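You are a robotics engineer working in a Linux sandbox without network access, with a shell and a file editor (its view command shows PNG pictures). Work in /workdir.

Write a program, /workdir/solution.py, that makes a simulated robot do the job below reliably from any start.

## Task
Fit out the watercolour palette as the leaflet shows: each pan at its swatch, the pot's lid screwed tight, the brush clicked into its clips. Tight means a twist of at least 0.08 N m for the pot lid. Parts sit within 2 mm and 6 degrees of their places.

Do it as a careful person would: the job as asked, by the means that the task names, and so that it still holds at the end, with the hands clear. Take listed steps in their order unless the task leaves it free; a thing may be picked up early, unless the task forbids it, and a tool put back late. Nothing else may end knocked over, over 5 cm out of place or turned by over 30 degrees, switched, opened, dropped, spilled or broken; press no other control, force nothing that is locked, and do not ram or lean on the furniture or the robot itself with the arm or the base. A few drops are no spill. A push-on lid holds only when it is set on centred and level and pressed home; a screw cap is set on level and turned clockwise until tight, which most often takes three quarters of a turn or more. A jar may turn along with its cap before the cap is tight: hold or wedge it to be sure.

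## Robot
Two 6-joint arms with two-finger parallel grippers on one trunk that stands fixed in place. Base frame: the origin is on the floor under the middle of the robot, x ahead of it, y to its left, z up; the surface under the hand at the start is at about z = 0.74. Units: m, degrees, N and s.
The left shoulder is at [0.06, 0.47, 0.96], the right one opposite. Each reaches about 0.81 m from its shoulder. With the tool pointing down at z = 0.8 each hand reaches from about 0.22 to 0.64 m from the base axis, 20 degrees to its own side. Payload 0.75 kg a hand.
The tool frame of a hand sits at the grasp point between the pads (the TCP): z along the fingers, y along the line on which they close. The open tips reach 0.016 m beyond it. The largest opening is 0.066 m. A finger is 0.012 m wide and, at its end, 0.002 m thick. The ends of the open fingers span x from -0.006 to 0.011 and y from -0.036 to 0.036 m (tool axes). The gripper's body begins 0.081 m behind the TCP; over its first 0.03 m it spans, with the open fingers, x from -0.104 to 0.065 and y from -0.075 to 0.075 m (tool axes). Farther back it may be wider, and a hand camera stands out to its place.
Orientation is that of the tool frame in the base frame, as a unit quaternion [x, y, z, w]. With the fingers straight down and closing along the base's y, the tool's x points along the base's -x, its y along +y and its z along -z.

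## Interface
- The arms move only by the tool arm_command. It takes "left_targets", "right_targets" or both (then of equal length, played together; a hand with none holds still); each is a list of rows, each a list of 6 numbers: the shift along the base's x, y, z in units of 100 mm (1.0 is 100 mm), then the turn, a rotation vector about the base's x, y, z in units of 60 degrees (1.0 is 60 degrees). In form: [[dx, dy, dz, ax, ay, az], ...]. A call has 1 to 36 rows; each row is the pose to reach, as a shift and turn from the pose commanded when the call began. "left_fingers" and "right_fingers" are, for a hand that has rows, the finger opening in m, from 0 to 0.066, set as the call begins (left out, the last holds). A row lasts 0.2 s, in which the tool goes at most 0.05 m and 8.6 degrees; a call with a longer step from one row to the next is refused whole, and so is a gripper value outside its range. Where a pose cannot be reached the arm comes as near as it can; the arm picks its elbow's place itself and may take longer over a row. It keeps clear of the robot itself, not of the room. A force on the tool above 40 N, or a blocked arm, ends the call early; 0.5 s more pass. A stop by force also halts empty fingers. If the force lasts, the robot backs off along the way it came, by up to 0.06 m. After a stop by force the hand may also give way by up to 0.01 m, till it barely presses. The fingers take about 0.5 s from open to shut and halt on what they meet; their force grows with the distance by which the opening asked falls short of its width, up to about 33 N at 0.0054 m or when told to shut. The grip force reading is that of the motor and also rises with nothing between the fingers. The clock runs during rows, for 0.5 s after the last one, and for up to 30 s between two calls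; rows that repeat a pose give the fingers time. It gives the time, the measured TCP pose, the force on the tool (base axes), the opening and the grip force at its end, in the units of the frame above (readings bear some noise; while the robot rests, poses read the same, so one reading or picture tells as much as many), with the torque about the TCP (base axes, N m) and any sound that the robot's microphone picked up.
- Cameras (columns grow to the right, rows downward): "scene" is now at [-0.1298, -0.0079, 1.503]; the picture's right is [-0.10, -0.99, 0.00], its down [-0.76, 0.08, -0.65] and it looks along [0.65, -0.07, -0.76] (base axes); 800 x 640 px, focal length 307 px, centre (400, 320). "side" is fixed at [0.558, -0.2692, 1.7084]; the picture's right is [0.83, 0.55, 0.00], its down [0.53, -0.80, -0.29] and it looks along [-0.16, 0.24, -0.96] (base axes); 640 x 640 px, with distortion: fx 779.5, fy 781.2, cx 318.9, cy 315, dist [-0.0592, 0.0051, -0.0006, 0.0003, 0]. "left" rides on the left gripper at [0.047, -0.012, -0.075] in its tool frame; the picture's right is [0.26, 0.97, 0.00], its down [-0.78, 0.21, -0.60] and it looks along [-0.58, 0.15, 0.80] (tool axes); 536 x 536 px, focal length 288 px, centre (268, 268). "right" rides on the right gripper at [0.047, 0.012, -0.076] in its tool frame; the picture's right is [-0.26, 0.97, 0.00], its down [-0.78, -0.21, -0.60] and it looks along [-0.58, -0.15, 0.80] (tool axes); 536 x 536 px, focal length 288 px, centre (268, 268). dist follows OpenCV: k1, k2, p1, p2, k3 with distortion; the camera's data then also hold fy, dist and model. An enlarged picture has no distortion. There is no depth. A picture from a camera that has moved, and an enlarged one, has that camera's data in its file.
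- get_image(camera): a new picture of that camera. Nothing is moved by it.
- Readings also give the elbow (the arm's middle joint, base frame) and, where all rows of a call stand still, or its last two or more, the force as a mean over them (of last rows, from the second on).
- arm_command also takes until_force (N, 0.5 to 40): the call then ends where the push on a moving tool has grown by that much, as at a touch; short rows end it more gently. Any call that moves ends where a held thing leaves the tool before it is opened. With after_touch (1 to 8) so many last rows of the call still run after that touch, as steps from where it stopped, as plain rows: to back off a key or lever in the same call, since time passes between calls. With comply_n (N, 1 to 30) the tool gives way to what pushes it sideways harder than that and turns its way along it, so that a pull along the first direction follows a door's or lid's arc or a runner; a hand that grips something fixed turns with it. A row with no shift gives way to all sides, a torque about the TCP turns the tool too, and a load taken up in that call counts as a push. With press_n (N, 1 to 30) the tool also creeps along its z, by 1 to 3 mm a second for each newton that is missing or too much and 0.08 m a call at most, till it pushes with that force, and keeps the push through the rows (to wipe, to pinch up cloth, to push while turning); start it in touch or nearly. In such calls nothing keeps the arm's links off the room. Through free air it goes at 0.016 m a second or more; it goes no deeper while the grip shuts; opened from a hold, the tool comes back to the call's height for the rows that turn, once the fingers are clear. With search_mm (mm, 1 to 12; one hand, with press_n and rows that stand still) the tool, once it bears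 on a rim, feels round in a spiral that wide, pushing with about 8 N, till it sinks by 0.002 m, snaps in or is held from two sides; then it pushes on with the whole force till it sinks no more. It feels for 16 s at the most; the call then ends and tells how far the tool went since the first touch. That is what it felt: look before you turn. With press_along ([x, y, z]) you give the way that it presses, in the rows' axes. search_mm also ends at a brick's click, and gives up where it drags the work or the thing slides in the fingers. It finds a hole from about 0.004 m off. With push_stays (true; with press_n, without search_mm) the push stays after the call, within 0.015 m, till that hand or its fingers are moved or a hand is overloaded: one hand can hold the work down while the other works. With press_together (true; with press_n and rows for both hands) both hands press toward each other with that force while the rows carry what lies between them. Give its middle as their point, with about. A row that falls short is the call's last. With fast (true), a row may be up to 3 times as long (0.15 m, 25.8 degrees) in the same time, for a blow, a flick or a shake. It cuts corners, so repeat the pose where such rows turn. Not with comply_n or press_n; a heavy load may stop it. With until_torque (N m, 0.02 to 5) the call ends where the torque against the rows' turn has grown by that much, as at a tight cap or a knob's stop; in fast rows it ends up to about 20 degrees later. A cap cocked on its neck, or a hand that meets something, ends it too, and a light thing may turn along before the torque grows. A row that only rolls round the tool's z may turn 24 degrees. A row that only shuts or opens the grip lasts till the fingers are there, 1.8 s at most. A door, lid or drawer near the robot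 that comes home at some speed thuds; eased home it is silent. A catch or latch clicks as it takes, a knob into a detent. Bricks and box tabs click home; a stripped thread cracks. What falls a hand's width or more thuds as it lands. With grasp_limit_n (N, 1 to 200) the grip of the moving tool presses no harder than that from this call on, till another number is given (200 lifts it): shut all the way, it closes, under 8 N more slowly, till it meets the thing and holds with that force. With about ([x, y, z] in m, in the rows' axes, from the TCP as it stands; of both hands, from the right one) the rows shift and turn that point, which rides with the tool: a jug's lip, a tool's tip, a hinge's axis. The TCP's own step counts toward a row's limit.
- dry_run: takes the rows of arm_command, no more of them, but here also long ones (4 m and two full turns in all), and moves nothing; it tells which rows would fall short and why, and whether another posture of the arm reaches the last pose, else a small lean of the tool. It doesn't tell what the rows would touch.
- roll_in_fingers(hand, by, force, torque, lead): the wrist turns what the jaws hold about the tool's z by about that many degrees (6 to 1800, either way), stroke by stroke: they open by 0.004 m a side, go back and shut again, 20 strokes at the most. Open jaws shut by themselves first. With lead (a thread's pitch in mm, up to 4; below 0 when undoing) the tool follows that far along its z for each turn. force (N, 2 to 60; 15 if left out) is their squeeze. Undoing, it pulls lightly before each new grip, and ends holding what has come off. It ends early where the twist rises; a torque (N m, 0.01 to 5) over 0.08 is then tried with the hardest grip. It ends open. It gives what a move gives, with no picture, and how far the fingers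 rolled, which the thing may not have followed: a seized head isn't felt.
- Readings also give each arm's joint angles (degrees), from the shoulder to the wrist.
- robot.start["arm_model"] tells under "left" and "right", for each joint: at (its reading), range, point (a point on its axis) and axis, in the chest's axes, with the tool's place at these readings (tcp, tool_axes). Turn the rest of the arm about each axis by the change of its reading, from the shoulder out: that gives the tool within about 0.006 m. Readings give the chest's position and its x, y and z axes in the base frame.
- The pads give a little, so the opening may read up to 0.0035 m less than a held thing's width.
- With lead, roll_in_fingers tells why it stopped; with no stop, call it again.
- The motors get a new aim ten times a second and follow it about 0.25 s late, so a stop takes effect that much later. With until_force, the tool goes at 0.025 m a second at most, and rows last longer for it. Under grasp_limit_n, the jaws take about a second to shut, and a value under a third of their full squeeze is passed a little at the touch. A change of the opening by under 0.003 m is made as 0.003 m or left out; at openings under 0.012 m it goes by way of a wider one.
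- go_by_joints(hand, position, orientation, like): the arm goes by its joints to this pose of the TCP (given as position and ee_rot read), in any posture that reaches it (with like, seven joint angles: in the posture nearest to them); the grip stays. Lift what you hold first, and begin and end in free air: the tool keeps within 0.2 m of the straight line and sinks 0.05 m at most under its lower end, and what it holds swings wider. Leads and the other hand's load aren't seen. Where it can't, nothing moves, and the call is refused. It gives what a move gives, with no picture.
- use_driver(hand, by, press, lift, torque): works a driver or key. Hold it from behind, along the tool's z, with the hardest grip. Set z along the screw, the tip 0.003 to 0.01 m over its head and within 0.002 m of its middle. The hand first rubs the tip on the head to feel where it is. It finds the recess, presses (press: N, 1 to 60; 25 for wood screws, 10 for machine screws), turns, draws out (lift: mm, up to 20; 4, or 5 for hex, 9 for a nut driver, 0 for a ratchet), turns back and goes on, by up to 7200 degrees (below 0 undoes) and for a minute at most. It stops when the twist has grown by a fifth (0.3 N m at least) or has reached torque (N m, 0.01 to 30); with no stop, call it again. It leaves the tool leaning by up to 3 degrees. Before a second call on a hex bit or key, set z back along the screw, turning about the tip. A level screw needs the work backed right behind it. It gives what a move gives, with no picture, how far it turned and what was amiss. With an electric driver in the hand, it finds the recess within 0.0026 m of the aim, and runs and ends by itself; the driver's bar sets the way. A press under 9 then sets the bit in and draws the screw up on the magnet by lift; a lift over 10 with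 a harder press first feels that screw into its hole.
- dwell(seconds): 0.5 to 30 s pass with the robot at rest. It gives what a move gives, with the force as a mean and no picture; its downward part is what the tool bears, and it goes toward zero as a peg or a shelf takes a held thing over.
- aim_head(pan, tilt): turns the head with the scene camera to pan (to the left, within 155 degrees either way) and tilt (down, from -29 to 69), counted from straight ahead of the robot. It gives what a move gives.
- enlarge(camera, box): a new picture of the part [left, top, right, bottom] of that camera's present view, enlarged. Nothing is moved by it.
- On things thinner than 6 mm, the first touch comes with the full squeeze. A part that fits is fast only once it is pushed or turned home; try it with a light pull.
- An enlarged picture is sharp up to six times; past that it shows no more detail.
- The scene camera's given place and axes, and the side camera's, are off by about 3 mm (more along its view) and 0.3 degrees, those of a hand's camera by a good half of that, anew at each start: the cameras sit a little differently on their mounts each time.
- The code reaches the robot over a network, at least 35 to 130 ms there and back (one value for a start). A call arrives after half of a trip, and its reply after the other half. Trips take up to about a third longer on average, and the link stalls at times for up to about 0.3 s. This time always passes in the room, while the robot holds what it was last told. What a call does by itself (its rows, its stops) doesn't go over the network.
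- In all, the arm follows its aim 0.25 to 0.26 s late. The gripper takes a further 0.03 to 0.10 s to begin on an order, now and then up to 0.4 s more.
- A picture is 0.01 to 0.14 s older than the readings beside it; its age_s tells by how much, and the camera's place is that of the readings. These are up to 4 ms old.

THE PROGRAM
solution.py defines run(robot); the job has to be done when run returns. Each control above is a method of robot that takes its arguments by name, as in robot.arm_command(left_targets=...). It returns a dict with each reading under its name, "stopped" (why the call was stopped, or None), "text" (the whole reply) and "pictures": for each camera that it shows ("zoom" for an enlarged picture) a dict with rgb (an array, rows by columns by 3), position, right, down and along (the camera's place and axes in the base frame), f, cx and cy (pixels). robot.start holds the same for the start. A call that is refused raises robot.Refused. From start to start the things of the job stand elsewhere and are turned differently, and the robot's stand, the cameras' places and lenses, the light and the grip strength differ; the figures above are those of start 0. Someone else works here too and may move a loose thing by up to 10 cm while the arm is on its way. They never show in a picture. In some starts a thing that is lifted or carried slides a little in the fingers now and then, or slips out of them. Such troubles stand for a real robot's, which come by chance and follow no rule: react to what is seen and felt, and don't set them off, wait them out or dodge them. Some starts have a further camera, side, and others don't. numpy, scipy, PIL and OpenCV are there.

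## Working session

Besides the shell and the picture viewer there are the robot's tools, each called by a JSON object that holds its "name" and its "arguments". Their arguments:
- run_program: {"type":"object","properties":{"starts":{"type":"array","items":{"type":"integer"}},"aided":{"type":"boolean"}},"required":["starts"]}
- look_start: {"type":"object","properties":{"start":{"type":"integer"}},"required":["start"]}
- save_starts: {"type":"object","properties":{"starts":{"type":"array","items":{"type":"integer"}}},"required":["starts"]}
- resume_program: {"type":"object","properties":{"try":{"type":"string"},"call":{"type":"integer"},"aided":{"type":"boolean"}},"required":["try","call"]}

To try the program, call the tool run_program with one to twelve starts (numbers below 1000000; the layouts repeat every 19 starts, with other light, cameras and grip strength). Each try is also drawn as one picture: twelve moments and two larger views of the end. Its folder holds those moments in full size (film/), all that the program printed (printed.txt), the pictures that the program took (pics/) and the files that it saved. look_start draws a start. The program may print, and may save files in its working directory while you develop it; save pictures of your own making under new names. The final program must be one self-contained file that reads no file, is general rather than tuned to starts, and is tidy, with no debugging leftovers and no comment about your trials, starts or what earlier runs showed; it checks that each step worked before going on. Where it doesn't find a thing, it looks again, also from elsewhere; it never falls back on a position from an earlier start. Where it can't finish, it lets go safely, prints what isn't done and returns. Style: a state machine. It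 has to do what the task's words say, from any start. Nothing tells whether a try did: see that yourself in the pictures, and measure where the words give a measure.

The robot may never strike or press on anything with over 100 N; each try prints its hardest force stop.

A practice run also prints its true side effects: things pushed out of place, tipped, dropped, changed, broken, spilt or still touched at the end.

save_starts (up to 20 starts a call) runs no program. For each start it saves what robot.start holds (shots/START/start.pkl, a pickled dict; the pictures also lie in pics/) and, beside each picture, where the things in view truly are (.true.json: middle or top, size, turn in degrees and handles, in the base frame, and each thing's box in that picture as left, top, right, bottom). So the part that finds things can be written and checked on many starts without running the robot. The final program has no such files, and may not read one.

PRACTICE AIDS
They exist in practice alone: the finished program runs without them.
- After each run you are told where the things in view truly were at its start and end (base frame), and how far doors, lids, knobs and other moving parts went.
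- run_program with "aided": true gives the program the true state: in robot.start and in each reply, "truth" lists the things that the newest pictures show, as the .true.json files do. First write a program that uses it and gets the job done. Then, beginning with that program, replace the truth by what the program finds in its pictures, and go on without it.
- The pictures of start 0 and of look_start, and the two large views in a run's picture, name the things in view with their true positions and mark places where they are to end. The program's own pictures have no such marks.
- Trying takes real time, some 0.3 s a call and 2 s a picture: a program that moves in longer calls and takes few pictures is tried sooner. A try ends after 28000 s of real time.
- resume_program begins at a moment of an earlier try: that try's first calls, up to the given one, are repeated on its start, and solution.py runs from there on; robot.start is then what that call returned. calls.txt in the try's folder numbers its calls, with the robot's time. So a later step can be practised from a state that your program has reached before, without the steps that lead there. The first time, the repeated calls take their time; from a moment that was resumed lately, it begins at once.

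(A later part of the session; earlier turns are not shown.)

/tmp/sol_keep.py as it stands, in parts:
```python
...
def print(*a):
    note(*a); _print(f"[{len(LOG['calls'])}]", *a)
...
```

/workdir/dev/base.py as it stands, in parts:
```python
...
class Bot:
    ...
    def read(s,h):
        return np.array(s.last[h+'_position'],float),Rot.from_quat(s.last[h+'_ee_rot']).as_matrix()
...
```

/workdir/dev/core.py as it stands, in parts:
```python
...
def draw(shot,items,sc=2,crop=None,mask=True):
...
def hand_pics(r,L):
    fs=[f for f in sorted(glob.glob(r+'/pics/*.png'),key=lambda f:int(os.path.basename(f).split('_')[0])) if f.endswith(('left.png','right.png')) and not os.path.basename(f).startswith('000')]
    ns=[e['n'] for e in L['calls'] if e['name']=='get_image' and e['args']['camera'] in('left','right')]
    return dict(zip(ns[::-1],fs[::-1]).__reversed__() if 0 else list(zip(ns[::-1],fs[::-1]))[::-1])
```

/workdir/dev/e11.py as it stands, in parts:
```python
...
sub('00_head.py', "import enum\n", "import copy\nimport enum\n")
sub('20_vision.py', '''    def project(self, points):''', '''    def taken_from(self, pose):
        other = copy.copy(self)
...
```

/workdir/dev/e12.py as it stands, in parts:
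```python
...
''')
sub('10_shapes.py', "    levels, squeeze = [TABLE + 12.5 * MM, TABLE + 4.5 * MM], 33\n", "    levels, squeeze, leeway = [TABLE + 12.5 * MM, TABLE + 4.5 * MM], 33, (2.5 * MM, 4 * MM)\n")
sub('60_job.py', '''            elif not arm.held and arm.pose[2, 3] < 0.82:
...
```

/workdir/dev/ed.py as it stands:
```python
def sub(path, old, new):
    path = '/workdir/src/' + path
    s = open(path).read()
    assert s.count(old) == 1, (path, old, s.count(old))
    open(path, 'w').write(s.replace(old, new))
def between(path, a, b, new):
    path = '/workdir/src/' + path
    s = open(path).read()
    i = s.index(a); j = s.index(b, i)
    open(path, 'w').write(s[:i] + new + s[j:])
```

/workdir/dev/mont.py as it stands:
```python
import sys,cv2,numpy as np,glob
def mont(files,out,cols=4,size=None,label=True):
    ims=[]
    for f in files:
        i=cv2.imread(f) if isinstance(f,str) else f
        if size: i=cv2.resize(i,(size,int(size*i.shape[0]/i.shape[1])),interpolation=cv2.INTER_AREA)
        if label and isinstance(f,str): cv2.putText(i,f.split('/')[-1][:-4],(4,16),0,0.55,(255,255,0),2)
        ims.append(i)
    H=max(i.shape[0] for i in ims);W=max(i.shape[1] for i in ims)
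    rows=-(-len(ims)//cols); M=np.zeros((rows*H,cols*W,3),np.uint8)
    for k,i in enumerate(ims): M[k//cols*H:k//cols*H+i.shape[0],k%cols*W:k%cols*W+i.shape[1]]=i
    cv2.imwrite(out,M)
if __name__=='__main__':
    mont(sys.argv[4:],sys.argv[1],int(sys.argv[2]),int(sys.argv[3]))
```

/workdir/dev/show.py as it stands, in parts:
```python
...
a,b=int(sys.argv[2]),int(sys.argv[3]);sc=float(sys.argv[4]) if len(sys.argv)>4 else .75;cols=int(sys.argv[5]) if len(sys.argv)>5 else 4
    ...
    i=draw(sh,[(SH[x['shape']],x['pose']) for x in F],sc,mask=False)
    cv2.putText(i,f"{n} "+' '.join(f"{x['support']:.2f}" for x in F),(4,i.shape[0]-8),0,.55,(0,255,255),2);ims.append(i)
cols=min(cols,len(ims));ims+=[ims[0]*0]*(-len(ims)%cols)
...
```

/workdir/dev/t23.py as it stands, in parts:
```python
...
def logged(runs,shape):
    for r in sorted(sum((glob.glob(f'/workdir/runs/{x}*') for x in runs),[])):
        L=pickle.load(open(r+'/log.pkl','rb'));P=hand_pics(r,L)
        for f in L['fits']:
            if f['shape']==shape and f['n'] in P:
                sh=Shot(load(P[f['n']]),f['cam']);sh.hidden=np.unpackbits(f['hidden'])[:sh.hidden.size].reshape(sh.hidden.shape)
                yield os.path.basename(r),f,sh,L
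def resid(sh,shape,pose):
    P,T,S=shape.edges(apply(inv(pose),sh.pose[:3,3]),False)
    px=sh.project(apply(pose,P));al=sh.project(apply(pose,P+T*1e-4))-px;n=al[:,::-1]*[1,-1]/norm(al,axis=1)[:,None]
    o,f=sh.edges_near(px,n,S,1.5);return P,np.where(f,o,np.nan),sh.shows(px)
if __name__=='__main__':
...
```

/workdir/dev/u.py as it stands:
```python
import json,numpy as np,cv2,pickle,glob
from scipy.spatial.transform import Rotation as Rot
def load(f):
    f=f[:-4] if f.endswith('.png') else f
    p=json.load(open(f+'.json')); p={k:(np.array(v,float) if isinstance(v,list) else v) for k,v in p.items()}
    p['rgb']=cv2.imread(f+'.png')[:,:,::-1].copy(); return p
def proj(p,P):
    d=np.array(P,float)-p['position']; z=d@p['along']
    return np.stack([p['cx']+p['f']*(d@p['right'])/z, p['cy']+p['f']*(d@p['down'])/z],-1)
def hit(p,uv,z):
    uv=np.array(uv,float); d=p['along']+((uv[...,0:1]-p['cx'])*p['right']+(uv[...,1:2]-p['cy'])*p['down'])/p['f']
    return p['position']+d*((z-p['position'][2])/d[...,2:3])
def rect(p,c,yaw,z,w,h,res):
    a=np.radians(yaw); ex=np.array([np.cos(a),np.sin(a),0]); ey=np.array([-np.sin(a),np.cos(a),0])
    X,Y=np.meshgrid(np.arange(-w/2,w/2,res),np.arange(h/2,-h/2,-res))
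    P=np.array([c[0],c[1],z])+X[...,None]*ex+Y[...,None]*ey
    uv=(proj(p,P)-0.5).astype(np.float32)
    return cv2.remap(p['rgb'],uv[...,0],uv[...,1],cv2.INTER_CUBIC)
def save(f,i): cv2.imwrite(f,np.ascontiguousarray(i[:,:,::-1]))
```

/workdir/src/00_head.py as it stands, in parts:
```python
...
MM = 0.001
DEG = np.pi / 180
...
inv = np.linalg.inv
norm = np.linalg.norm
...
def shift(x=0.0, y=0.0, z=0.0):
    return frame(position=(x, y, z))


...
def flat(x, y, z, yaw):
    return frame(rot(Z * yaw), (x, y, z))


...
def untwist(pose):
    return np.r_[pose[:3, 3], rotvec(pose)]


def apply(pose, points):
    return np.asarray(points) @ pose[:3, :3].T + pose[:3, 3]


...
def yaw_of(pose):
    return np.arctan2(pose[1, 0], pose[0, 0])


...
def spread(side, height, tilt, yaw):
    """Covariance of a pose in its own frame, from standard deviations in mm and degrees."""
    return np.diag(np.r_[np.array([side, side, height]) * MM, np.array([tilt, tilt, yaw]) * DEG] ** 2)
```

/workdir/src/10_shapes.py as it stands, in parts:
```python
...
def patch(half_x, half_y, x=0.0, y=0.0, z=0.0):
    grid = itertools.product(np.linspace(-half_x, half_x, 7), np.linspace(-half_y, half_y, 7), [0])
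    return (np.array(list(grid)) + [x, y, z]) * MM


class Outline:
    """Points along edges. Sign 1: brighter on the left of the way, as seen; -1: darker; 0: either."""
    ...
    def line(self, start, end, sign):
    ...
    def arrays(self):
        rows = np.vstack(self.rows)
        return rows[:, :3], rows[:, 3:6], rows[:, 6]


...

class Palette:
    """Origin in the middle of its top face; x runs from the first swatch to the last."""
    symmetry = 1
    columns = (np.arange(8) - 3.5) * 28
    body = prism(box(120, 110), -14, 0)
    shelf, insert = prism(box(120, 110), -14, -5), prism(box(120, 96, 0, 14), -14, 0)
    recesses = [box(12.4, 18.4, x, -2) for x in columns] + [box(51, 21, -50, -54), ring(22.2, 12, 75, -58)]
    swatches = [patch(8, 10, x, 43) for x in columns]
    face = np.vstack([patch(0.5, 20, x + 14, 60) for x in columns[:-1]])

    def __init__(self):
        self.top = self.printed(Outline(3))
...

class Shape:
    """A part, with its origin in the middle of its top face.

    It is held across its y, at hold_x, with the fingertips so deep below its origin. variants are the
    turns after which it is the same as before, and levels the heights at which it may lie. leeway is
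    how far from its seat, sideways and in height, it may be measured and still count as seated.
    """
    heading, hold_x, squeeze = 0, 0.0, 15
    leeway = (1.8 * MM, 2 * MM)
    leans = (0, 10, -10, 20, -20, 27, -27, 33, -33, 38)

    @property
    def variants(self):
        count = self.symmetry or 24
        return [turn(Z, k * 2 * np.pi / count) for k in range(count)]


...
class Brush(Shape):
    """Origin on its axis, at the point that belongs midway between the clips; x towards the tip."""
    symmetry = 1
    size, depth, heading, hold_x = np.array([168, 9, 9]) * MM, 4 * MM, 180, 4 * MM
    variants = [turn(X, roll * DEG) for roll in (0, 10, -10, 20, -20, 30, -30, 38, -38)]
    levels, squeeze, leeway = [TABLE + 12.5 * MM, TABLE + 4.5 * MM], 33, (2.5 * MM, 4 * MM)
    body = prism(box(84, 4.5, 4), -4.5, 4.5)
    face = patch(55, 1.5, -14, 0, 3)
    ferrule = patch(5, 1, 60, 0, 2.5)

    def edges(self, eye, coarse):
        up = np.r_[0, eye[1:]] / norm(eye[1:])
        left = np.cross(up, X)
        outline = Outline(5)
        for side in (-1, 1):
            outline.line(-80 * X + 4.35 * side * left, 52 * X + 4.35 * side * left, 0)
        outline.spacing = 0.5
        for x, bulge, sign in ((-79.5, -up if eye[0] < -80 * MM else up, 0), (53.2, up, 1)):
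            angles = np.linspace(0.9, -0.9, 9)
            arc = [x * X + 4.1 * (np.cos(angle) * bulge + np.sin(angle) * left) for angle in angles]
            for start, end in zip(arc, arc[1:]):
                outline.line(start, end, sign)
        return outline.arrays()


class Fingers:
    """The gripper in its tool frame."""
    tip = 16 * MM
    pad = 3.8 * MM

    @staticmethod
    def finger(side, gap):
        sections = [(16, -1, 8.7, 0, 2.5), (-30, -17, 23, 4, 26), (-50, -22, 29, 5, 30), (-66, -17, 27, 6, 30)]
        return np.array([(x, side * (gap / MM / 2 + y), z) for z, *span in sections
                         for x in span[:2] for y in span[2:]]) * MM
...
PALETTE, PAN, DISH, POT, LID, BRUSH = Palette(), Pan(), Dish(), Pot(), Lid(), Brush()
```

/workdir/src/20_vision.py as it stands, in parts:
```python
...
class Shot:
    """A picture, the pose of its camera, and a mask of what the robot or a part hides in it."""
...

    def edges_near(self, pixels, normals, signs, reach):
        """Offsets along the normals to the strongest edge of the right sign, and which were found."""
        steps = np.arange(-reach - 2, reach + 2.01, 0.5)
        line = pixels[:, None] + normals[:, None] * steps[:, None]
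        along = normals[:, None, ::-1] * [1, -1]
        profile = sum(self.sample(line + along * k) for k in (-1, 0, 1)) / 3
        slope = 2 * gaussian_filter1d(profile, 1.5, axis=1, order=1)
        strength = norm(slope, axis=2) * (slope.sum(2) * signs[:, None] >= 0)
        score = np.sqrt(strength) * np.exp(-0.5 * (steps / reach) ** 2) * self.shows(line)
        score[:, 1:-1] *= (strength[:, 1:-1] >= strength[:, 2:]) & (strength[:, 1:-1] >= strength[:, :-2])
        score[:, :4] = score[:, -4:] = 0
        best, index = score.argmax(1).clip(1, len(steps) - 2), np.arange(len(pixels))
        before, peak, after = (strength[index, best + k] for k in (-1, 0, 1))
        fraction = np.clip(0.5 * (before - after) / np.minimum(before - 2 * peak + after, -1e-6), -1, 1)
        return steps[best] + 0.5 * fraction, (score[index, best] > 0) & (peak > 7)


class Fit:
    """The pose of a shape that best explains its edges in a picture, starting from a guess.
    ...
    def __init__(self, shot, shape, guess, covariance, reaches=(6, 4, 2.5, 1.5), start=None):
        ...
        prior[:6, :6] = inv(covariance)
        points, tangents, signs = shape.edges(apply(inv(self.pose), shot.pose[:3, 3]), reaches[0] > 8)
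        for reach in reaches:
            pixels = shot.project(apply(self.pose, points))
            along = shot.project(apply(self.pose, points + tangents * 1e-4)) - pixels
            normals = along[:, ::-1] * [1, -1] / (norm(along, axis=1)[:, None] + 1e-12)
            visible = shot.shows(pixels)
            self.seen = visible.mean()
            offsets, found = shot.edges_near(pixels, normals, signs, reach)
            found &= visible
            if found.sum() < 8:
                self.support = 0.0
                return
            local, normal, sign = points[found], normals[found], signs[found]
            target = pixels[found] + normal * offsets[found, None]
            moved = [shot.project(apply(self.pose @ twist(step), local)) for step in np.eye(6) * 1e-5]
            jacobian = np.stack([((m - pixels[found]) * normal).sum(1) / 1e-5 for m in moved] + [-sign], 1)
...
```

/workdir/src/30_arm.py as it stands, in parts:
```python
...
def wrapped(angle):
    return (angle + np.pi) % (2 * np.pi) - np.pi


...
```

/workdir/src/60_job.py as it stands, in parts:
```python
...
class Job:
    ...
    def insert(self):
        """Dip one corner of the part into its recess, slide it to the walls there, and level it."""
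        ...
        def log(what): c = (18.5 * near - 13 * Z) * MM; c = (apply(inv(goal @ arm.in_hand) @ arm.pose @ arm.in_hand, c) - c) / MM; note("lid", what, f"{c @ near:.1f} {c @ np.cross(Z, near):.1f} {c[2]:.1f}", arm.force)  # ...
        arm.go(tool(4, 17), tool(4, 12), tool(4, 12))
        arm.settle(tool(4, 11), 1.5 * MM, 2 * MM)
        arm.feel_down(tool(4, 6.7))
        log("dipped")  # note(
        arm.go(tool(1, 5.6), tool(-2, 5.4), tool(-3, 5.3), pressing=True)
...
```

```bash
cd /workdir; cat > dev/tr.py <<'E'
# tr.py RUN name from to : truth of a thing (palette frame for pal=1) at the pictures, with notes
from core import *
r=glob.glob(f'/workdir/runs/{sys.argv[1]}*')[0];L=pickle.load(open(r+'/log.pkl','rb'));a,b=int(sys.argv[3]),int(sys.argv[4]);last=None
skip=('swatch',)
for e in L['calls'][a-1:b]:
    t=e['res'].get('truth') or []
    th=t['things'] if isinstance(t,dict) else t
    x=[k for k in th if sys.argv[2] in k['name']];p=[k for k in th if k['name']=='watercolour palette']
    if x and e['name']=='get_image':
        if len(x)>1:
            h=e['args'].get('camera');c=e['arms'][h]['pose'][:3,3] if h in e['arms'] else np.zeros(3);x.sort(key=lambda k:norm(k['centre']-c))
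        s=f"{x[0]['centre']} yaw {x[0]['yaw']} tilt {x[0]['tilt']}"
        if p: s+=f" pal {p[0]['centre'][:2]} {p[0]['yaw']} rel {apply(inv(flat(*p[0]['centre'][:2],0,p[0]['yaw']*DEG)),x[0]['centre'])[:2].round(4)*1e3}"
        if s!=last: print(f"[{e['n']}] {e['state']} T",s)
        last=s
    for n in L['notes']:
        if n.startswith(f"[{e['n']}]") and not any(k in n for k in skip): print(' '.join(n.split())[:140])
E
cd dev; python3 tr.py 029_start26 "travel" 330 400
```

```text
[338] touch [-1.05 -0.06 -0.5 -0.1 0.33 0.12] 9.4
[342] clip T [0.341, -0.005, 0.756] yaw -95.0 tilt 23 pal [0.437, -0.01] -95.0 rel [  3.4 -96.1]
[342] check brush 0.97 [-0.23 0.53 0.11] 0.4
[353] press 9 [-1.27 -0.28 -1.23 0.19 -0.36 0.1 ] 10.8 snap
[357] inspect T [0.341, -0.005, 0.757] yaw -95.0 tilt 23 pal [0.437, -0.01] -95.0 rel [  3.4 -96.1]
[359] inspect 1.00 1.00 0.97 1.00 1.00 1.00 1.00 1.00 1.00 0.00 0.00 0.58 ['brush']
[363] survey missing []
[363] plan brush left lean 0 x0 cost 0.0 [349.97 23.31 759.05]
[374] lay T [0.347, 0.033, 0.773] yaw 84.0 tilt 17 pal [0.252, 0.04] 84.0 rel [  3.  -95.2]
[374] in hand brush 0.83 0.55 [-0.34 -0.21 0.33 -0.01 -0.82 0.69]
[376] lay T [0.344, 0.036, 0.759] yaw 84.0 tilt 22 pal [0.248, 0.042] 84.0 rel [  4.1 -96.1]
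[376] in hand brush 0.86 0.56 [ 0.08 0.06 0.29 0.01 -0.5 -0.12]
[387] touch [ 0.68 0.02 1.5 0.11 -0.09 -0.17] 9.3
[391] clip T [0.343, 0.031, 0.757] yaw 84.0 tilt 23 pal [0.247, 0.038] 84.0 rel [  3.1 -96.2]
[391] check brush 0.85 [ 2.63 1.2 -0.8 ] 0.2
[391] clip: the brush does not sit in its place
[398] survey: the palette is not in sight
```

```bash
cd /workdir/dev; python3 tr.py 029_start32 "travel" 360 400; python3 tr.py 029_start37 "travel" 325 350; python3 - <<'E'
from core import *
r='/workdir/runs/029_start32';L=pickle.load(open(r+'/log.pkl','rb'));P=hand_pics(r,L);ims=[]
for f in L['fits']:
    if f['shape']=='Brush' and f['n']<400:
        print(f['n'],f['fn'],f"{f['support']:.2f} {f['seen']:.2f}",f['guess'][:3,3]*1e3,yaw_of(f['guess'])/DEG,f['pose'][:3,3]*1e3,yaw_of(f['pose'])/DEG)
        sh=Shot(load(P[f['n']]),f['cam']);sh.hidden=np.unpackbits(f['hidden'])[:sh.hidden.size].reshape(sh.hidden.shape)
        ims.append(draw(sh,[(BRUSH,f['pose'])],.8))
zs=sorted(glob.glob(r+'/pics/*zoom.png'),key=lambda f:int(os.path.basename(f).split('_')[0]))
z=cv2.imread(zs[3]);print(z.shape,len(zs))
ims=ims[:2]+[cv2.resize(z[-428:,:428],ims[0].shape[:2][::-1])]
cv2.imwrite('/workdir/v/a.png',np.hstack(ims))
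E
```

```text
[360] turn 160 [-0.97 1.25 -0.65] 0.07 15.0
[361] turn 200 [-1.14 1.18 -0.85] 0.08 12.4
[362] turn 240 [-2.05 0.4 -1.15] 0.15 18.6
[363] turn 280 [-2.27 0.08 -2.25] 0.23 18.2
[364] turn 320 [-2.54 0.4 -2.74] 0.23 19.3
[370] check T [0.26, -0.192, 0.752] yaw -55.0 tilt 5 pal [0.469, -0.081] -86.0 rel [  96.2 -216.2]
[370] check lid 1.00 [-1.14 -0.67 0.22] 0.3
[370] plan brush right lean 20 x0 cost 2.6 [ 247.12 -170.77 744.51]
[373] pick: the brush has been moved
[380] survey missing []
[380] plan brush right lean 10 x0 cost 1.4 [ 216.72 -132.97 751.89]
[383] pick: the brush is not where it was
[390] survey missing []
[390] plan brush right lean 10 x0 cost 0.6 [ 248.24 -172.44 744.59]
[393] pick: the brush has been moved
[400] survey missing []
[400] plan brush right lean 20 x0 cost 1.1 [ 220.47 -138.91 751.63]
[325] turn 160 [-1.17 1.56 0.13] -0.02 16.1
[326] turn 200 [-1.13 1.41 -0.06] 0.01 15.1
[327] turn 240 [-1.7 0.73 -2.29] 0.15 15.9
[328] turn 280 [-1.89 0.98 -2.78] 0.18 19.6
[329] turn 320 [-1.96 0.76 -3.59] 0.21 18.6
[335] check T [0.315, -0.353, 0.752] yaw -69.0 tilt 5 pal [0.462, -0.13] -90.0 rel [ 223. -147.]
[335] check lid 1.00 [-0.98 -0.48 0.21] 0.1
[335] plan brush right lean 0 x0 cost 0.0 [ 322.95 -355.83 745.27]
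[338] pick: the brush has been moved
[345] survey missing []
[345] plan brush right lean 0 x0 cost 0.0 [ 318.51 -352.59 752.58]
373 see_part 0.60 0.61 [ 247.12 -170.77  744.51] 125.1661468614575 [ 246.59 -174.13  743.87] 123.86084835320332
383 see_part 0.32 0.47 [ 216.72 -132.97  751.89] 124.58451812450603 [ 216.31 -133.26  751.62] 124.6333750667031
393 see_part 0.50 1.00 [ 248.24 -172.44  744.59] 125.12575591810754 [ 244.73 -167.78  747.68] 124.53567967798146
(640, 800, 3) 22
```

View /workdir/v/a.png

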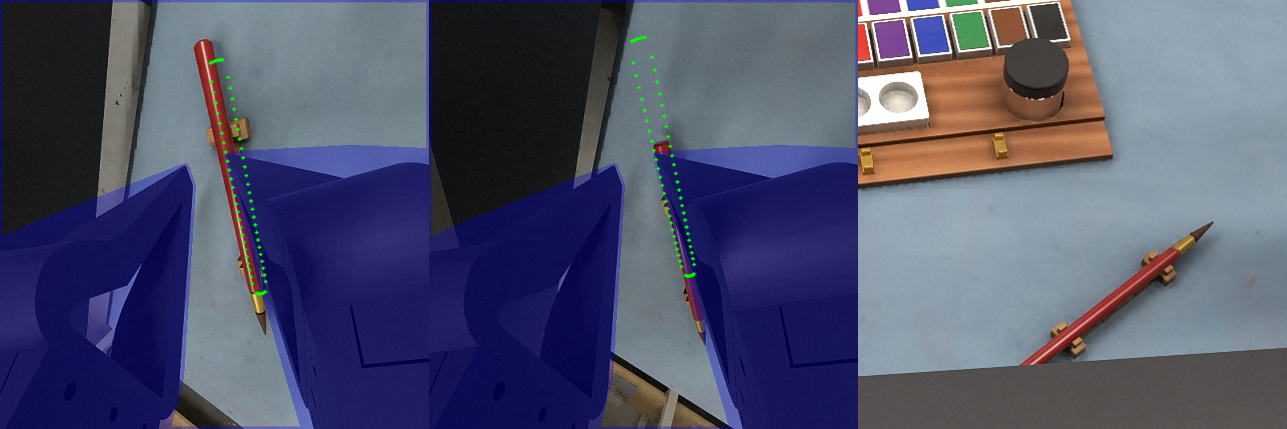

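```bash
cd /workdir/dev; python3 tr.py 029_start35 "travel" 430 660 | grep -v "survey miss" | cut -c1-125; python3 tr.py 029_start49 "travel" 415 560 | grep -v "survey miss"| cut -c1-125
```

```text
[430] turn 280 [-0.03 -1.54 -0.86] 0.26 18.0
[431] turn 320 [-1.05 -0.53 -0.92] 0.13 17.0
[436] check T [0.236, -0.287, 0.752] yaw -112.0 tilt 5 pal [0.452, -0.068] -179.0 rel [219.8 215.2]
[436] check lid 1.00 [-0.89 0.18 0.48] 0.4
[436] plan brush right lean 0 x0 cost 2.5 [ 233.12 -282.63 752.55]
[447] lay T [0.447, 0.029, 0.777] yaw -179.0 tilt 2 pal [0.452, -0.068] -179.0 rel [  3.3 -97.1]
[447] in hand brush 1.00 0.38 [-0.61 0.04 -0.32 0. 1. -0.17]
[447] lay: the palette is not where it was
[451] survey T [0.283, -0.423, 0.948] yaw -180.0 tilt 18 pal [0.452, -0.068] -179.0 rel [175.2 352. ]
[453] plan brush right lean 0 x0 cost 1.8 None
[455] lay T [0.447, 0.03, 0.78] yaw -179.0 tilt 3 pal [0.452, -0.068] -179.0 rel [  3.3 -98.1]
[455] in hand brush 1.00 0.36 [-0. -0.08 -0. 0. -0.03 0.03]
[455] lay: the palette is not where it was
[459] survey T [0.282, -0.424, 0.949] yaw -180.0 tilt 19 pal [0.452, -0.068] -179.0 rel [176.2 353. ]
[461] plan brush right lean 0 x0 cost 7.4 None relay
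[480] plan brush left lean -10 x0 cost 0.5 [290.28 140.64 744.5 ]
[484] pick T [0.291, 0.143, 0.744] yaw 150.0 tilt 23 pal [0.452, -0.068] -179.0 rel [ 157.3 -213.8]
[491] pick: the left hand was stopped: stopped in row 2 (left hand): the force on the tool passed its limit at 43 N (the read
[499] plan brush left lean -10 x0 cost 0.5 [290.91 139.58 742.88]
[510] pick: the left hand was stopped: stopped in row 1 (left hand): the force on the tool passed its limit at 45 N (the read
[518] plan brush left lean -10 x0 cost 0.5 [290.97 139.8 742.51]
[529] pick: the left hand was stopped: stopped in row 1 (left hand): the force on the tool passed its limit at 51 N (the read
[535] survey T [0.293, 0.143, 0.744] yaw 150.0 tilt 23 pal [0.452, -0.068] -179.0 rel [ 155.3 -213.7]
[537] plan brush left lean -10 x0 cost 0.5 [291.63 140.25 742.16]
[548] pick: the left hand was stopped: stopped in row 1 (left hand): the force on the tool passed its limit at 54 N (the read
[554] survey T [0.296, 0.147, 0.744] yaw 151.0 tilt 23 pal [0.452, -0.068] -179.0 rel [ 152.2 -217.7]
[556] plan brush left lean -10 x0 cost 0.5 [295.69 145.42 743.75]
[571] lay T [0.445, 0.03, 0.773] yaw -178.0 tilt 23 pal [0.452, -0.068] -179.0 rel [  5.3 -98.1]
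[571] in hand brush 0.97 0.48 [-0.29 0.33 -0.09 -0.02 0.61 -0.11]
[571] lay: the palette is not where it was
[575] survey T [0.277, 0.422, 0.945] yaw -180.0 tilt 25 pal [0.452, -0.068] -179.0 rel [ 166.4 -493. ]
[577] plan brush left lean -10 x0 cost 0.3 None
[579] lay T [0.446, 0.028, 0.777] yaw -179.0 tilt 23 pal [0.452, -0.068] -179.0 rel [  4.3 -96.1]
[579] in hand brush 0.97 0.47 [-0.09 0.01 -0.09 -0.03 0.72 -0.15]
[579] lay: the palette is not where it was
[583] survey T [0.277, 0.424, 0.945] yaw -180.0 tilt 25 pal [0.452, -0.068] -179.0 rel [ 166.4 -495. ]
[585] plan brush left lean -10 x0 cost 4.6 None relay
[594] plan brush left lean -10 x0 cost 0.3 [310.2 161. 744.5]
[597] pick T [0.317, 0.163, 0.744] yaw 1.0 tilt 23 pal [0.452, -0.068] -179.0 rel [ 130.9 -233.3]
[599] pick: the brush has been moved
[607] plan brush left lean -10 x0 cost 0.3 [304.72 160.86 751.41]
[622] lay T [0.445, 0.028, 0.776] yaw -179.0 tilt 23 pal [0.452, -0.068] -179.0 rel [  5.3 -96.1]
[622] in hand brush 0.93 0.44 [-0.05 0.31 -0.13 0.01 0.79 0.11]
[624] lay T [0.44, 0.027, 0.765] yaw -178.0 tilt 23 pal [0.452, -0.068] -179.0 rel [ 10.3 -95.2]
[624] in hand brush 0.90 0.44 [ 0.05 -0.01 0.36 -0.01 -0.26 -0.04]
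[630] touch [-0.74 0.22 -2.21 0.18 -0.07 -0.33] 10.5
[634] clip T [0.441, 0.029, 0.756] yaw -179.0 tilt 67 pal [0.452, -0.068] -179.0 rel [  9.3 -97.2]
[634] check brush 0.88 [ 1.09 -0.65 -2.22] 0.3
[646] press 9 [-0.55 -0.58 -2.19 0.26 0.21 0.06] 11.8
[647] press 12 [-0.56 -0.88 -2.1 0.37 0.21 0.04] 14.5
[648] press 15 [-0.7 -0.69 -1.97 0.4 0.45 0.06] 17.5
[649] press 18 [-1.03 -0.38 -1.89 0.67 1.15 -0.15] 21.0
[650] press 21 [-1.37 0.13 -1.81 0.78 1.6 -0.47] 23.0
[651] press 24 [-1.52 0.25 -1.68 1.14 2.3 -0.8 ] 25.0
[652] press 27 [-1.48 0.28 -1.41 1.75 3.21 -1.16] 29.0
[655] clip: the brush does not snap in
[423] touch [ 1.51 0.46 -1.68 -0.1 -0.11 -0.15] 9.8
[425] lay T [0.474, -0.282, 0.763] yaw 3.0 tilt 22 pal [0.46, -0.186] 3.0 rel [  9.  -96.6]
[425] in hand brush 0.96 0.42 [-1.02 -0.07 0.28 -0. -0.19 -0.18]
[427] lay T [0.478, -0.281, 0.768] yaw 2.0 tilt 22 pal [0.46, -0.186] 3.0 rel [ 13.  -95.8]
[427] in hand brush 0.93 0.42 [ 0.96 0.08 0.1 0. 0.5 -0.03]
[438] touch [ 1.24 0.06 -2.73 0.17 0.1 -0.05] 10.7
[442] clip T [0.476, -0.282, 0.756] yaw 2.0 tilt 23 pal [0.46, -0.186] 3.0 rel [ 11.  -96.7]
[442] check brush 0.80 [ 7.67 0.05 -2.57] 2.0
[442] clip: the brush does not sit in its place
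[450] plan brush right lean 0 x0 cost 0.0 [ 467.36 -280.17 757.96]
[460] lay T [0.466, -0.284, 0.778] yaw 3.0 tilt 22 pal [0.46, -0.186] 3.0 rel [  0.9 -98.2]
[460] in hand brush 0.93 0.42 [-0.14 -0.28 -0.19 0.02 1.2 -0.57]
[462] lay T [0.468, -0.282, 0.767] yaw 2.0 tilt 23 pal [0.46, -0.186] 3.0 rel [  3.  -96.3]
[462] in hand brush 0.93 0.42 [-0.14 -0. 0.01 0. 0.7 0.05]
[472] touch [ 0.25 -0.24 -3.38 -0.13 -0.02 0.01] 13.0
[476] clip T [0.475, -0.282, 0.756] yaw 3.0 tilt 23 pal [0.46, -0.186] 3.0 rel [ 10.  -96.7]
[476] check brush 0.88 [ 0.16 -0.1 -4.38] 1.4
[476] clip: the brush does not sit in its place
[484] plan brush right lean 0 x0 cost 0.0 [ 464.78 -280.94 757.62]
[494] lay T [0.467, -0.283, 0.779] yaw 2.0 tilt 23 pal [0.46, -0.187] 3.0 rel [  2.  -96.2]
[494] in hand brush 0.93 0.42 [-0.01 -0.23 -0.03 0.01 0.38 -0.38]
[496] lay T [0.469, -0.282, 0.767] yaw 2.0 tilt 23 pal [0.46, -0.187] 3.0 rel [  4.  -95.3]
[496] in hand brush 0.93 0.44 [ 0.91 -0.07 -0.03 0. 0.72 0.04]
[504] touch [ 0.43 -0.05 -2.88 -0.11 -0.18 -0.2 ] 9.6
[508] clip T [0.475, -0.282, 0.756] yaw 3.0 tilt 23 pal [0.46, -0.187] 3.0 rel [ 10.  -95.7]
[508] check brush 0.86 [ 6.9 0.23 -2.74] 2.1
[508] clip: the brush does not sit in its place
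[516] plan brush right lean 0 x0 cost 0.0 [ 464.17 -280.32 757.96]
[527] lay T [0.467, -0.283, 0.775] yaw 3.0 tilt 23 pal [0.46, -0.187] 3.0 rel [  2.  -96.2]
[527] in hand brush 0.79 0.42 [-0.06 0.37 0.66 -0.01 -1.05 -0.36]
[529] lay T [0.468, -0.283, 0.764] yaw 2.0 tilt 23 pal [0.46, -0.187] 3.0 rel [  3.  -96.3]
[529] in hand brush 0.85 0.41 [-0.76 -0.12 0.57 -0.02 -1.21 -0.27]
[537] touch [ 0.9 -0.02 0.83 0.24 -0.14 -0.24] 13.4
[541] clip T [0.47, -0.283, 0.756] yaw 2.0 tilt 23 pal [0.46, -0.187] 3.0 rel [  5.  -96.4]
[541] check brush 0.77 [ 2.37 0.39 -0.69] 0.6
[549] press 9 [ 0.72 -0.52 -0. -0.11 0.05 -0.09] 9.5
[550] press 12 [ 0.75 -0.49 0.08 -0.23 0.05 0.03] 13.1
[551] press 15 [ 0.85 -0.49 0.27 -0.23 0.05 0.03] 16.8
[552] press 18 [ 0.9 -0.53 0.22 -0.47 -0.05 0.03] 19.5
[553] press 21 [ 0.9 -0.53 0.32 -0.47 -0.05 0.03] 21.5
[554] press 24 [ 1.03 -0.6 0.39 -0.59 -0.17 -0.07] 24.0
[555] press 27 [ 1.03 -0.7 0.58 -0.59 -0.17 -0.07] 28.6
[558] clip: the brush does not snap in
```

```bash
cd /workdir/dev; dev=1; python3 - <<'E'
from core import *
SH=dict(Palette=PALETTE,Brush=BRUSH);ims=[]
for run,ns in(('029_start49',(460,462,476)),('029_start35',(447,571,624))):
    r='/workdir/runs/'+run;L=pickle.load(open(r+'/log.pkl','rb'));P=hand_pics(r,L)
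    for n in ns:
        F=[x for x in L['fits'] if x['n']==n and x['shape'] in SH];f=F[-1];sh=Shot(load(P[n]),f['cam']);sh.hidden=np.unpackbits(f['hidden'])[:sh.hidden.size].reshape(sh.hidden.shape)
        i=draw(sh,[(SH[x['shape']],x['pose']) for x in F],.9);cv2.putText(i,f"{n} "+' '.join(f"{x['support']:.2f}" for x in F),(4,i.shape[0]-8),0,.55,(0,255,255),2);ims.append(i)
        print(n,f"{f['support']:.2f} {f['seen']:.2f}",untwist(inv(f['guess'])@f['pose'])*[1e3,1e3,1e3,57,57,57],np.sqrt(np.diag(inv(f['info']+inv(spread(5,3,1.5,2)))))*[1e3,1e3,1e3,57,57,57])
cv2.imwrite('/workdir/v/a.png',np.vstack([np.hstack(ims[:3]),np.hstack(ims[3:])]))
E
```

```text
460 0.92 0.08 [ 2.31  2.25 -0.05  0.2  -0.37  0.07] [0.13 0.05 0.12 0.13 0.14 0.05]
462 0.88 0.08 [ 5.57 -0.06  0.02 -0.33  1.04  0.46] [0.16 0.06 0.18 0.23 0.12 0.06]
476 0.85 0.16 [ 1.1  -0.32  0.57 -0.53  0.16 -0.44] [0.24 0.06 0.2  0.27 0.13 0.05]
447 0.00 0.01 [ 0.2  -0.    0.19 -0.05 -0.13 -0.09] [5.   5.   3.   1.49 1.49 1.99]
571 0.00 0.02 [ 0.  0.  0.  0.  0. -0.] [5.   5.   3.   1.49 1.49 1.99]
624 0.83 0.05 [ 0.    0.31 -0.03  0.02 -0.03 -0.22] [5.   1.17 2.96 1.47 1.46 0.39]
```

View /workdir/v/a.png

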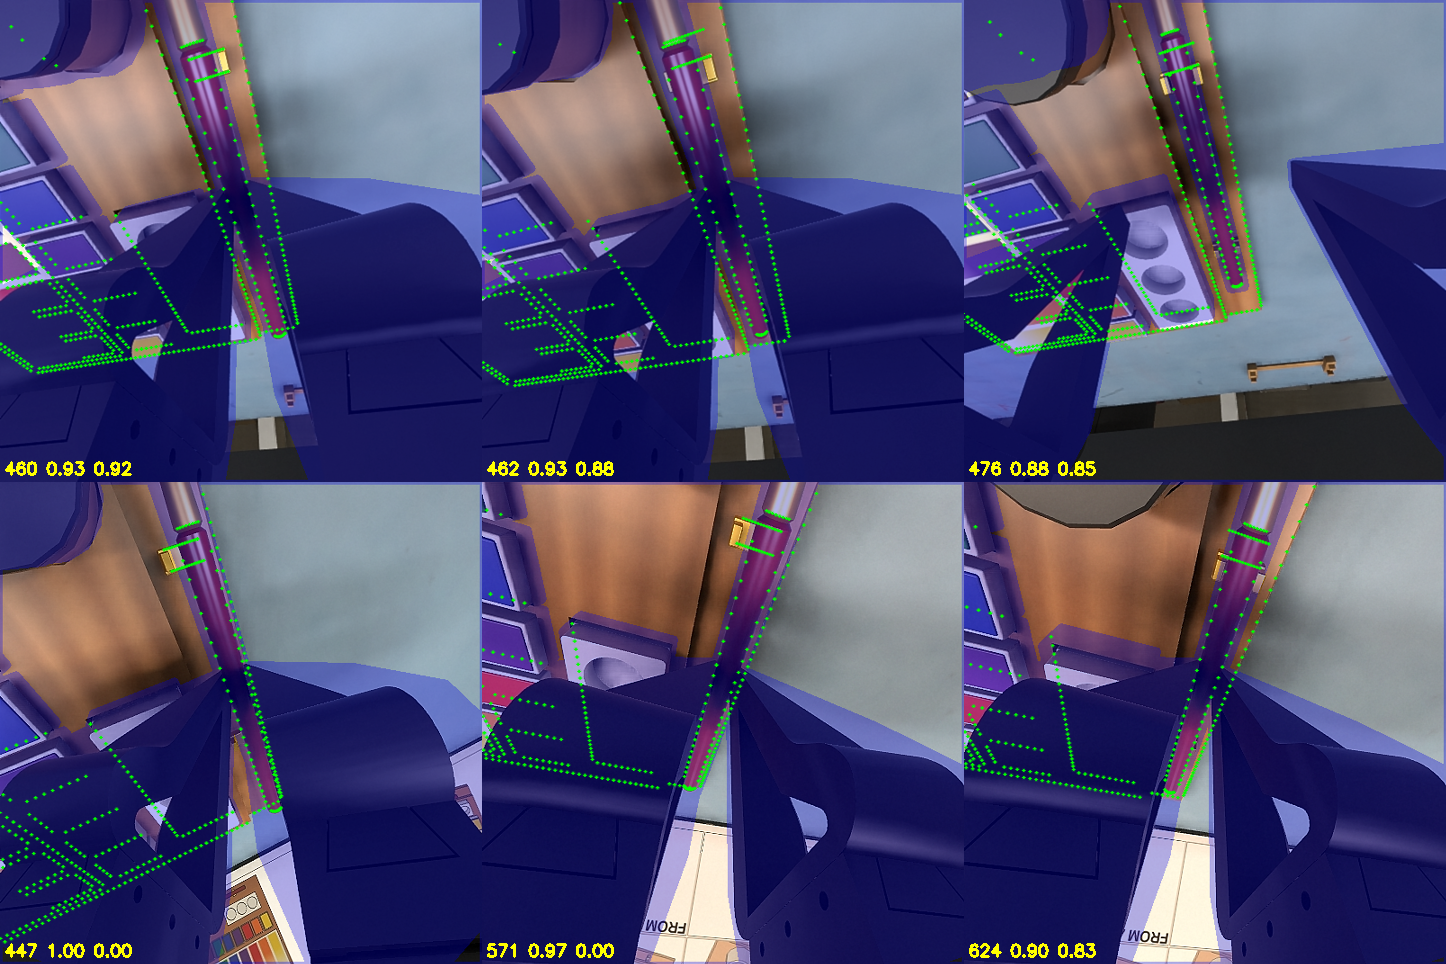

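```bash
cd /workdir/dev; python3 show.py 029_start35 -c 482 493 | cut -c1-170; python3 show.py 029_start31 -c 318 325 | cut -c1-170; cd ..; grep -h -B3 "does not sit" runs/029_start{26,31,34,49}/notes.txt | grep -E "pan|inserted" | cut -c1-110; grep -h -B1 "what was taken" runs/029_start{35,49}/notes.txt | grep paint; python3 - <<'E'
import pickle,numpy as np
np.set_printoptions(precision=1,suppress=True,linewidth=200)
L=pickle.load(open('/workdir/runs/029_start31/log.pkl','rb'))
for n in (324,338):
    c=L['calls'][n-1];a=c['arms']['right']
    print([l for l in c['res']['text'].split('\n') if 'out of reach' in l][0][50:],np.degrees(a['q']),np.degrees(a['qw']),np.degrees(a['aim']),c['res']['right_elbow'])
print([x for x in L['notes'] if 'plan brush' in x])
E
```

```text
482 pick set_fingers l 1 [279.38 424.56 962.12] off [-0.6  1.6  2.1] 0.3d F [-1.  0. -1.] gap 0.0184 
483 pick travel/go l 16 [287.06 142.24 793.02] off [-1.   0.3  0.3] 0.4d F [-2.  5.  3.] gap 0.0184 
484 pic l Brush 1.00/1.00 d[-0.57  0.34 -1.13 -0.    0.49 -0.24]
485 pick settle/go l 2 [290.14 139.08 767.95] off [ 1.7 -2.3  2.3] 0.6d F [-4.  3.  3.] gap 0.0184 
486 pick settle/go l 2 [289.58 141.69 765.95] off [1.1 0.4 0.3] 0.5d F [ 1. -1.  3.] gap 0.0184 
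487 pic l Brush 0.97/1.00 d[-0.5   0.26 -0.49 -0.    0.72 -0.06]
488 pick settle/go l 2 [287.87 142.5  758.05] off [-0.9  1.6  1.9] 0.8d F [-7. 10. 14.] gap 0.0177 
489 pick settle/go l 2 [287.93 142.27 758.02] off [-0.8  1.4  1.9] 0.8d F [-9. 13. 22.] gap 0.0172 
490 pick settle/go l 2 [287.93 142.17 758.02] off [-0.8  1.3  1.9] 0.8d F [-13.  19.  30.] gap 0.017 
491 pick settle/go l 2 [287.85 142.66 758.09] off [-0.9  1.8  1.9] 0.9d F [-0.  1.  6.] gap 0.0179 stopped in row 2 (left hand): the force on the tool passed its limit at
492 recover set_fingers l 1 [288.89 143.72 758.3 ] off [1.  1.1 0.2] 0.2d F [-1.  2.  3.] gap 0.0235 
493 recover go l 3 [287.76 144.47 790.71] off [-1.1  0.7 -2.6] 0.2d F [ 1.  0. -5.] gap 0.0239 
318 pick travel/go r 12 [ 235.06 -270.79  801.21] off [ 0.4 -0.2  1.8] 0.5d F [ 3.  5. -3.] gap 0.0176 
319 pic r Brush 0.91/1.00 d[ 0.74 -0.39 -0.79  0.01  0.51 -0.11]
320 pick settle/go r 2 [ 232.45 -274.13  771.94] off [-1.8 -2.8 -0.7] 0.3d F [0. 0. 4.] gap 0.0176 
321 pick settle/go r 2 [ 233.59 -271.95  772.06] off [-0.6 -0.6 -0.6] 0.3d F [-1. -2.  1.] gap 0.0176 
322 pic r Brush 0.88/1.00 d[ 0.24  0.57 -1.07  0.04  1.2   0.12]
323 pick settle/go r 2 [ 233.63 -271.48  765.12] off [-1.2  0.1  2.6] 0.3d F [-1.  1.  4.] gap 0.0176 
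324 pick settle/go r 2 [ 233.83 -271.58  764.82] off [-1.  -0.   2.3] 0.3d F [-1.  0.  2.] gap 0.0176 
325 recover set_fingers r 1 [ 233.8  -271.16  764.32] off [-0.   0.4 -0.5] 0.3d F [-0.  1.  4.] gap 0.0237 
[133] inserted [-0.49 -3.38  5.36 -0.65  0.43  0.46] 3.2
[136] check pan 6 1.00 [-0.27  3.62  2.78] 9.9
[136] check: the pan 6 does not sit in its place
[154] inserted [-0.27  0.37  4.45 -0.2   0.62 -0.08] 6.2
[157] check pan 7 0.99 [-1.24  0.28  1.43] 10.0
[157] check: the pan 7 does not sit in its place
[110] inserted [-0.33  0.66  4.03 -0.21  0.44  0.08] 4.0
[113] check pan 5 1.00 [-1.2   0.17  2.16] 9.6
[113] check: the pan 5 does not sit in its place
[27] inserted [ 2.34  0.79  5.92  0.46 -0.49  0.19] 16.1
[30] check pan 1 1.00 [ 0.76 -0.11  3.14] 16.3
[30] check: the pan 1 does not sit in its place
[47] paint 1 [44.34  8.48 18.46 77.63 64.76 80.93  0.   60.82]
[76] paint 1 [29.6  14.87 20.26 48.76 50.2  52.15  0.   35.08]
[58] paint 1 [25.61  9.39 14.4  44.38 40.89 45.24  0.   34.17]
[69] paint 1 [16.97  8.88 12.08 33.53 32.32 34.79  0.   21.26]
[82] paint 1 [26.49  8.25 15.03 47.91 43.22 48.6   0.   37.85]
[93] paint 1 [17.29  9.01 12.81 35.11 33.36 36.19  0.   22.94]
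arm can: row 1 (row 1: the arm would meet the robot's body; short by 0.006 m and 1.0 degrees) [ 49.3  14.5 140.3   1.   24.6 -41.3] [ 49.4  15.  140.3   0.4  24.  -40.6] [ 49.4  15.  140.7   0.5  23.4 -40.6] [0.147, -0.369, 1.2349]
arm can: row 1 (row 1: the arm would meet the robot's body; short by 0.006 m and 0.0 degrees) [ 49.6  14.2 140.8  -0.1  24.5 -40.2] [ 49.3  15.4 140.2   0.4  23.7 -41. ] [ 49.6  13.4 140.5   0.4  25.1 -40.6] [0.145, -0.3698, 1.2361]
['[316] plan brush right lean 0 x0 cost 0.3 [ 234.61 -270.4   752.41] ', '[332] plan brush right lean 0 x0 cost 0.6 [ 234.79 -271.36  750.55] ', '[346] plan brush right lean 0 x0 cost 0.7 [ 235.01 -271.41  748.93] ']
```

```bash
cd /workdir && cp -r src src_bak_029 && cat > dev/e13.py <<'E'
import sys; sys.path.insert(0,'/workdir/dev')
from ed import *
sub('10_shapes.py', '''class Palette:
    """Origin in the middle of its top face; x runs from the first swatch to the last."""
    symmetry = 1
''', '''class Model:
    """Something that is found by its edges, which show best with the colours mixed by this matrix."""
    mix = np.eye(3)


class Palette(Model):
    """Origin in the middle of its top face; x runs from the first swatch to the last."""
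    symmetry = 1
''')
sub('10_shapes.py', "class Shape:\n", "class Shape(Model):\n")
sub('10_shapes.py', "class Fingers:\n", "class Fingers(Model):\n")
between('10_shapes.py', '    ferrule = patch(5, 1, 60, 0, 2.5)', 'class Fingers', '''    ferrule, past_butt = patch(5, 1, 60, 0, 2.5), patch(4, 1, -88, 0, 2.5)
    mix = np.array([[1], [-2.2], [1.2]])

    def edges(self, eye, coarse):
        """The outline of the red handle."""
        up = np.r_[0, eye[1:]] / norm(eye[1:])
        left = np.cross(up, X)
        outline = Outline(5)
        for side in (-1, 1):
            outline.line(-80 * X + 4.4 * side * left, 52 * X + 4.4 * side * left, -side)
        outline.spacing = 0.5
        for x, bulge, sign in ((-79.5, -up if eye[0] < -80 * MM else up, 1), (53.2, up, -1)):
            angles = np.linspace(0.9, -0.9, 9)
            arc = [x * X + 4.1 * (np.cos(angle) * bulge + np.sin(angle) * left) for angle in angles]
            for start, end in zip(arc, arc[1:]):
                outline.line(start, end, sign)
        return outline.arrays()


''')
sub('20_vision.py', "def edges_near(self, pixels, normals, signs, reach):", "def edges_near(self, pixels, normals, signs, reach, mix):")
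sub('20_vision.py', "for k in (-1, 0, 1)) / 3\n", "for k in (-1, 0, 1)) @ mix / 3\n")
sub('20_vision.py', "shot.edges_near(pixels, normals, signs, reach)", "shot.edges_near(pixels, normals, signs, reach, shape.mix)")
E
python3 dev/e13.py && cd dev && sed -i 's/sh.edges_near(px,n,S,1.5)/sh.edges_near(px,n,S,1.5,shape.mix)/' t23.py && cat > t32.py <<'E'
exec(open('t23.py').read().split("if __name__")[0])
import collections
def tb(L,n,name='travel brush'):
    t=L['calls'][n-1]['res'].get('truth') or [];th=t['things'] if isinstance(t,dict) else t
    x=[k for k in th if k['name']==name]
    return x[0] if x else None
D=[]
for r,f,sh,L in logged(['028','029'],'Brush'):
    t=tb(L,f['n'])
    if t is None: continue
    T=flat(*t['centre'],t['yaw']*DEG)@shift(-.004)
    if abs(wrapped(yaw_of(T)-yaw_of(f['pose'])))>.3: continue
    if f['fn']=='see_part' and abs(T[2,3]-.752)<.001: T[2,3]=.7525
    D.append((r,f,sh,T))
pickle.dump([(r,f,sh.rgb.astype(np.uint8),sh.focal,sh.centre,T) for r,f,sh,T in D],open('/tmp/brush.pkl','wb'))
print(collections.Counter(f['fn'] for r,f,sh,T in D))
E
python3 t32.py; cat > t33.py <<'E'
exec(open('t23.py').read().split("if __name__")[0])
def data():
    for r,f,rgb,fo,c,T in pickle.load(open('/tmp/brush.pkl','rb')):
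        sh=Shot(dict(rgb=rgb,f=fo,cx=c[0],cy=c[1],right=X,down=Y,along=Z,position=[0,0,0]),f['cam']);sh.hidden=np.unpackbits(f['hidden'])[:sh.hidden.size].reshape(sh.hidden.shape)
        yield r,f,sh,T
if __name__=='__main__':
    R={}
    for r,f,sh,T in data():
        G=flat(*f['pose'][:2,3],T[2,3],yaw_of(f['pose']))
        g=Fit(sh,BRUSH,G,spread(5,3,2,5),(8,5,3,2,1.5));h=Fit(sh,BRUSH,G,spread(5,.05,.05,5),(8,5,3,2,1.5))
        P,o,v=resid(sh,BRUSH,h.pose);n=(len(P)-16)//2;K=[slice(0,n),slice(n,2*n),slice(2*n,2*n+8),slice(2*n+8,None)]
        R.setdefault(f['fn'],[]).append(np.r_[f['support'],g.support,h.support,(untwist(inv(G)@g.pose)*[1e3,1e3,1e3,57,57,57])[[2,4]],untwist(inv(T)@h.pose)[:2]*1e3,[np.nanmedian(o[k][v[k]]) if v[k].any() and np.isfinite(o[k][v[k]]).any() else np.nan for k in K]])
    print('old new fixed | dz pitch | x y | resid R L butt ferrule')
    for k,v in R.items():
        v=np.array(v);print(k,len(v));print(' med',np.nanmedian(v,0));print(' p5 ',np.nanpercentile(v,5,0));print(' p95',np.nanpercentile(v,95,0))
E
python3 t33.py
```

```text
Counter({'see_in_hand': 73, 'see_part': 67, 'confirm_seat': 20})
old new fixed | dz pitch | x y | resid R L butt ferrule
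see_part 67
 med [ 0.89  0.98  0.95  0.06  0.13 -1.    2.24  0.39 -0.38  0.01 -0.26]
 p5  [ 0.79  0.8   0.76 -1.22 -0.26 -3.31 -5.14  0.15 -0.59 -1.08 -0.54]
 p95 [ 1.    1.    1.    1.15  0.84  3.12  3.65  0.59 -0.15  1.2  -0.05]
see_in_hand 73
 med [ 0.96  0.83  0.82 -1.48 -0.75 -1.87  1.72  0.18 -0.13 -0.89 -0.09]
 p5  [ 0.83  0.7   0.7  -3.1  -2.04 -4.13 -6.9  -0.21 -0.53 -1.58 -0.39]
 p95 [ 1.    1.    1.   -0.2   0.95  3.9   4.47  0.8   0.21  0.16  0.22]
confirm_seat 20
 med [ 0.9   0.94  0.92  0.31  0.03 -1.06  2.72  0.46 -0.44  0.15 -0.37]
 p5  [ 0.79  0.91  0.8  -0.75 -0.5  -3.47 -4.73  0.3  -0.84 -0.91 -0.53]
 p95 [ 0.97  1.    0.97  0.84  0.52  3.06  4.51  0.85 -0.32  1.25 -0.17]
```

```bash
cd /workdir/dev && cat > t34.py <<'E'
exec(open('t33.py').read().split("if __name__")[0])
ims=[];out=[]
for r,f,sh,T in data():
    if f['fn']!='see_in_hand': continue
    G=flat(*f['pose'][:2,3],T[2,3],yaw_of(f['pose']));cov=f['cov'];g=Fit(sh,BRUSH,f['guess'],cov,(8,5,3,2,1.5))
    out.append(np.r_[g.support,g.seen,untwist(inv(f['guess'])@g.pose)*[1e3,1e3,1e3,57,57,57],(f['guess'][2,3]-T[2,3])*1e3,np.degrees(f['guess'][2,0])])
    if r in('029_start33','029_start36') and f['n'] and len([1 for i in ims if i[0]==r])<1:
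        s2=copy.copy(sh);s2.rgb=np.repeat((sh.rgb@BRUSH.mix)+100,3,2);ims.append((r,draw(s2,[(BRUSH,g.pose)],2)[:800,250:750]));ims.append((r,draw(sh,[],2,mask=False)[:800,250:750]))
out=np.array(out);print(np.median(out,0),np.percentile(out,5,0),np.percentile(out,95,0),sep='\n')
cv2.imwrite('/workdir/v/a.png',np.hstack([i[1] for i in ims[:3]]))
E
python3 t34.py
```

```text
Traceback (most recent call last):
  File "/workdir/dev/t34.py", line 1, in <module>
    exec(open('t33.py').read().split("if __name__")[0])
    ~~~~^^^^^^^^^^^^^^^^^^^^^^^^^^^^^^^^^^^^^^^^^^^^^^^
  File "<string>", line 1
    exec(open('t23.py').read().split("
                                     ^
SyntaxError: unterminated string literal (detected at line 1)
```

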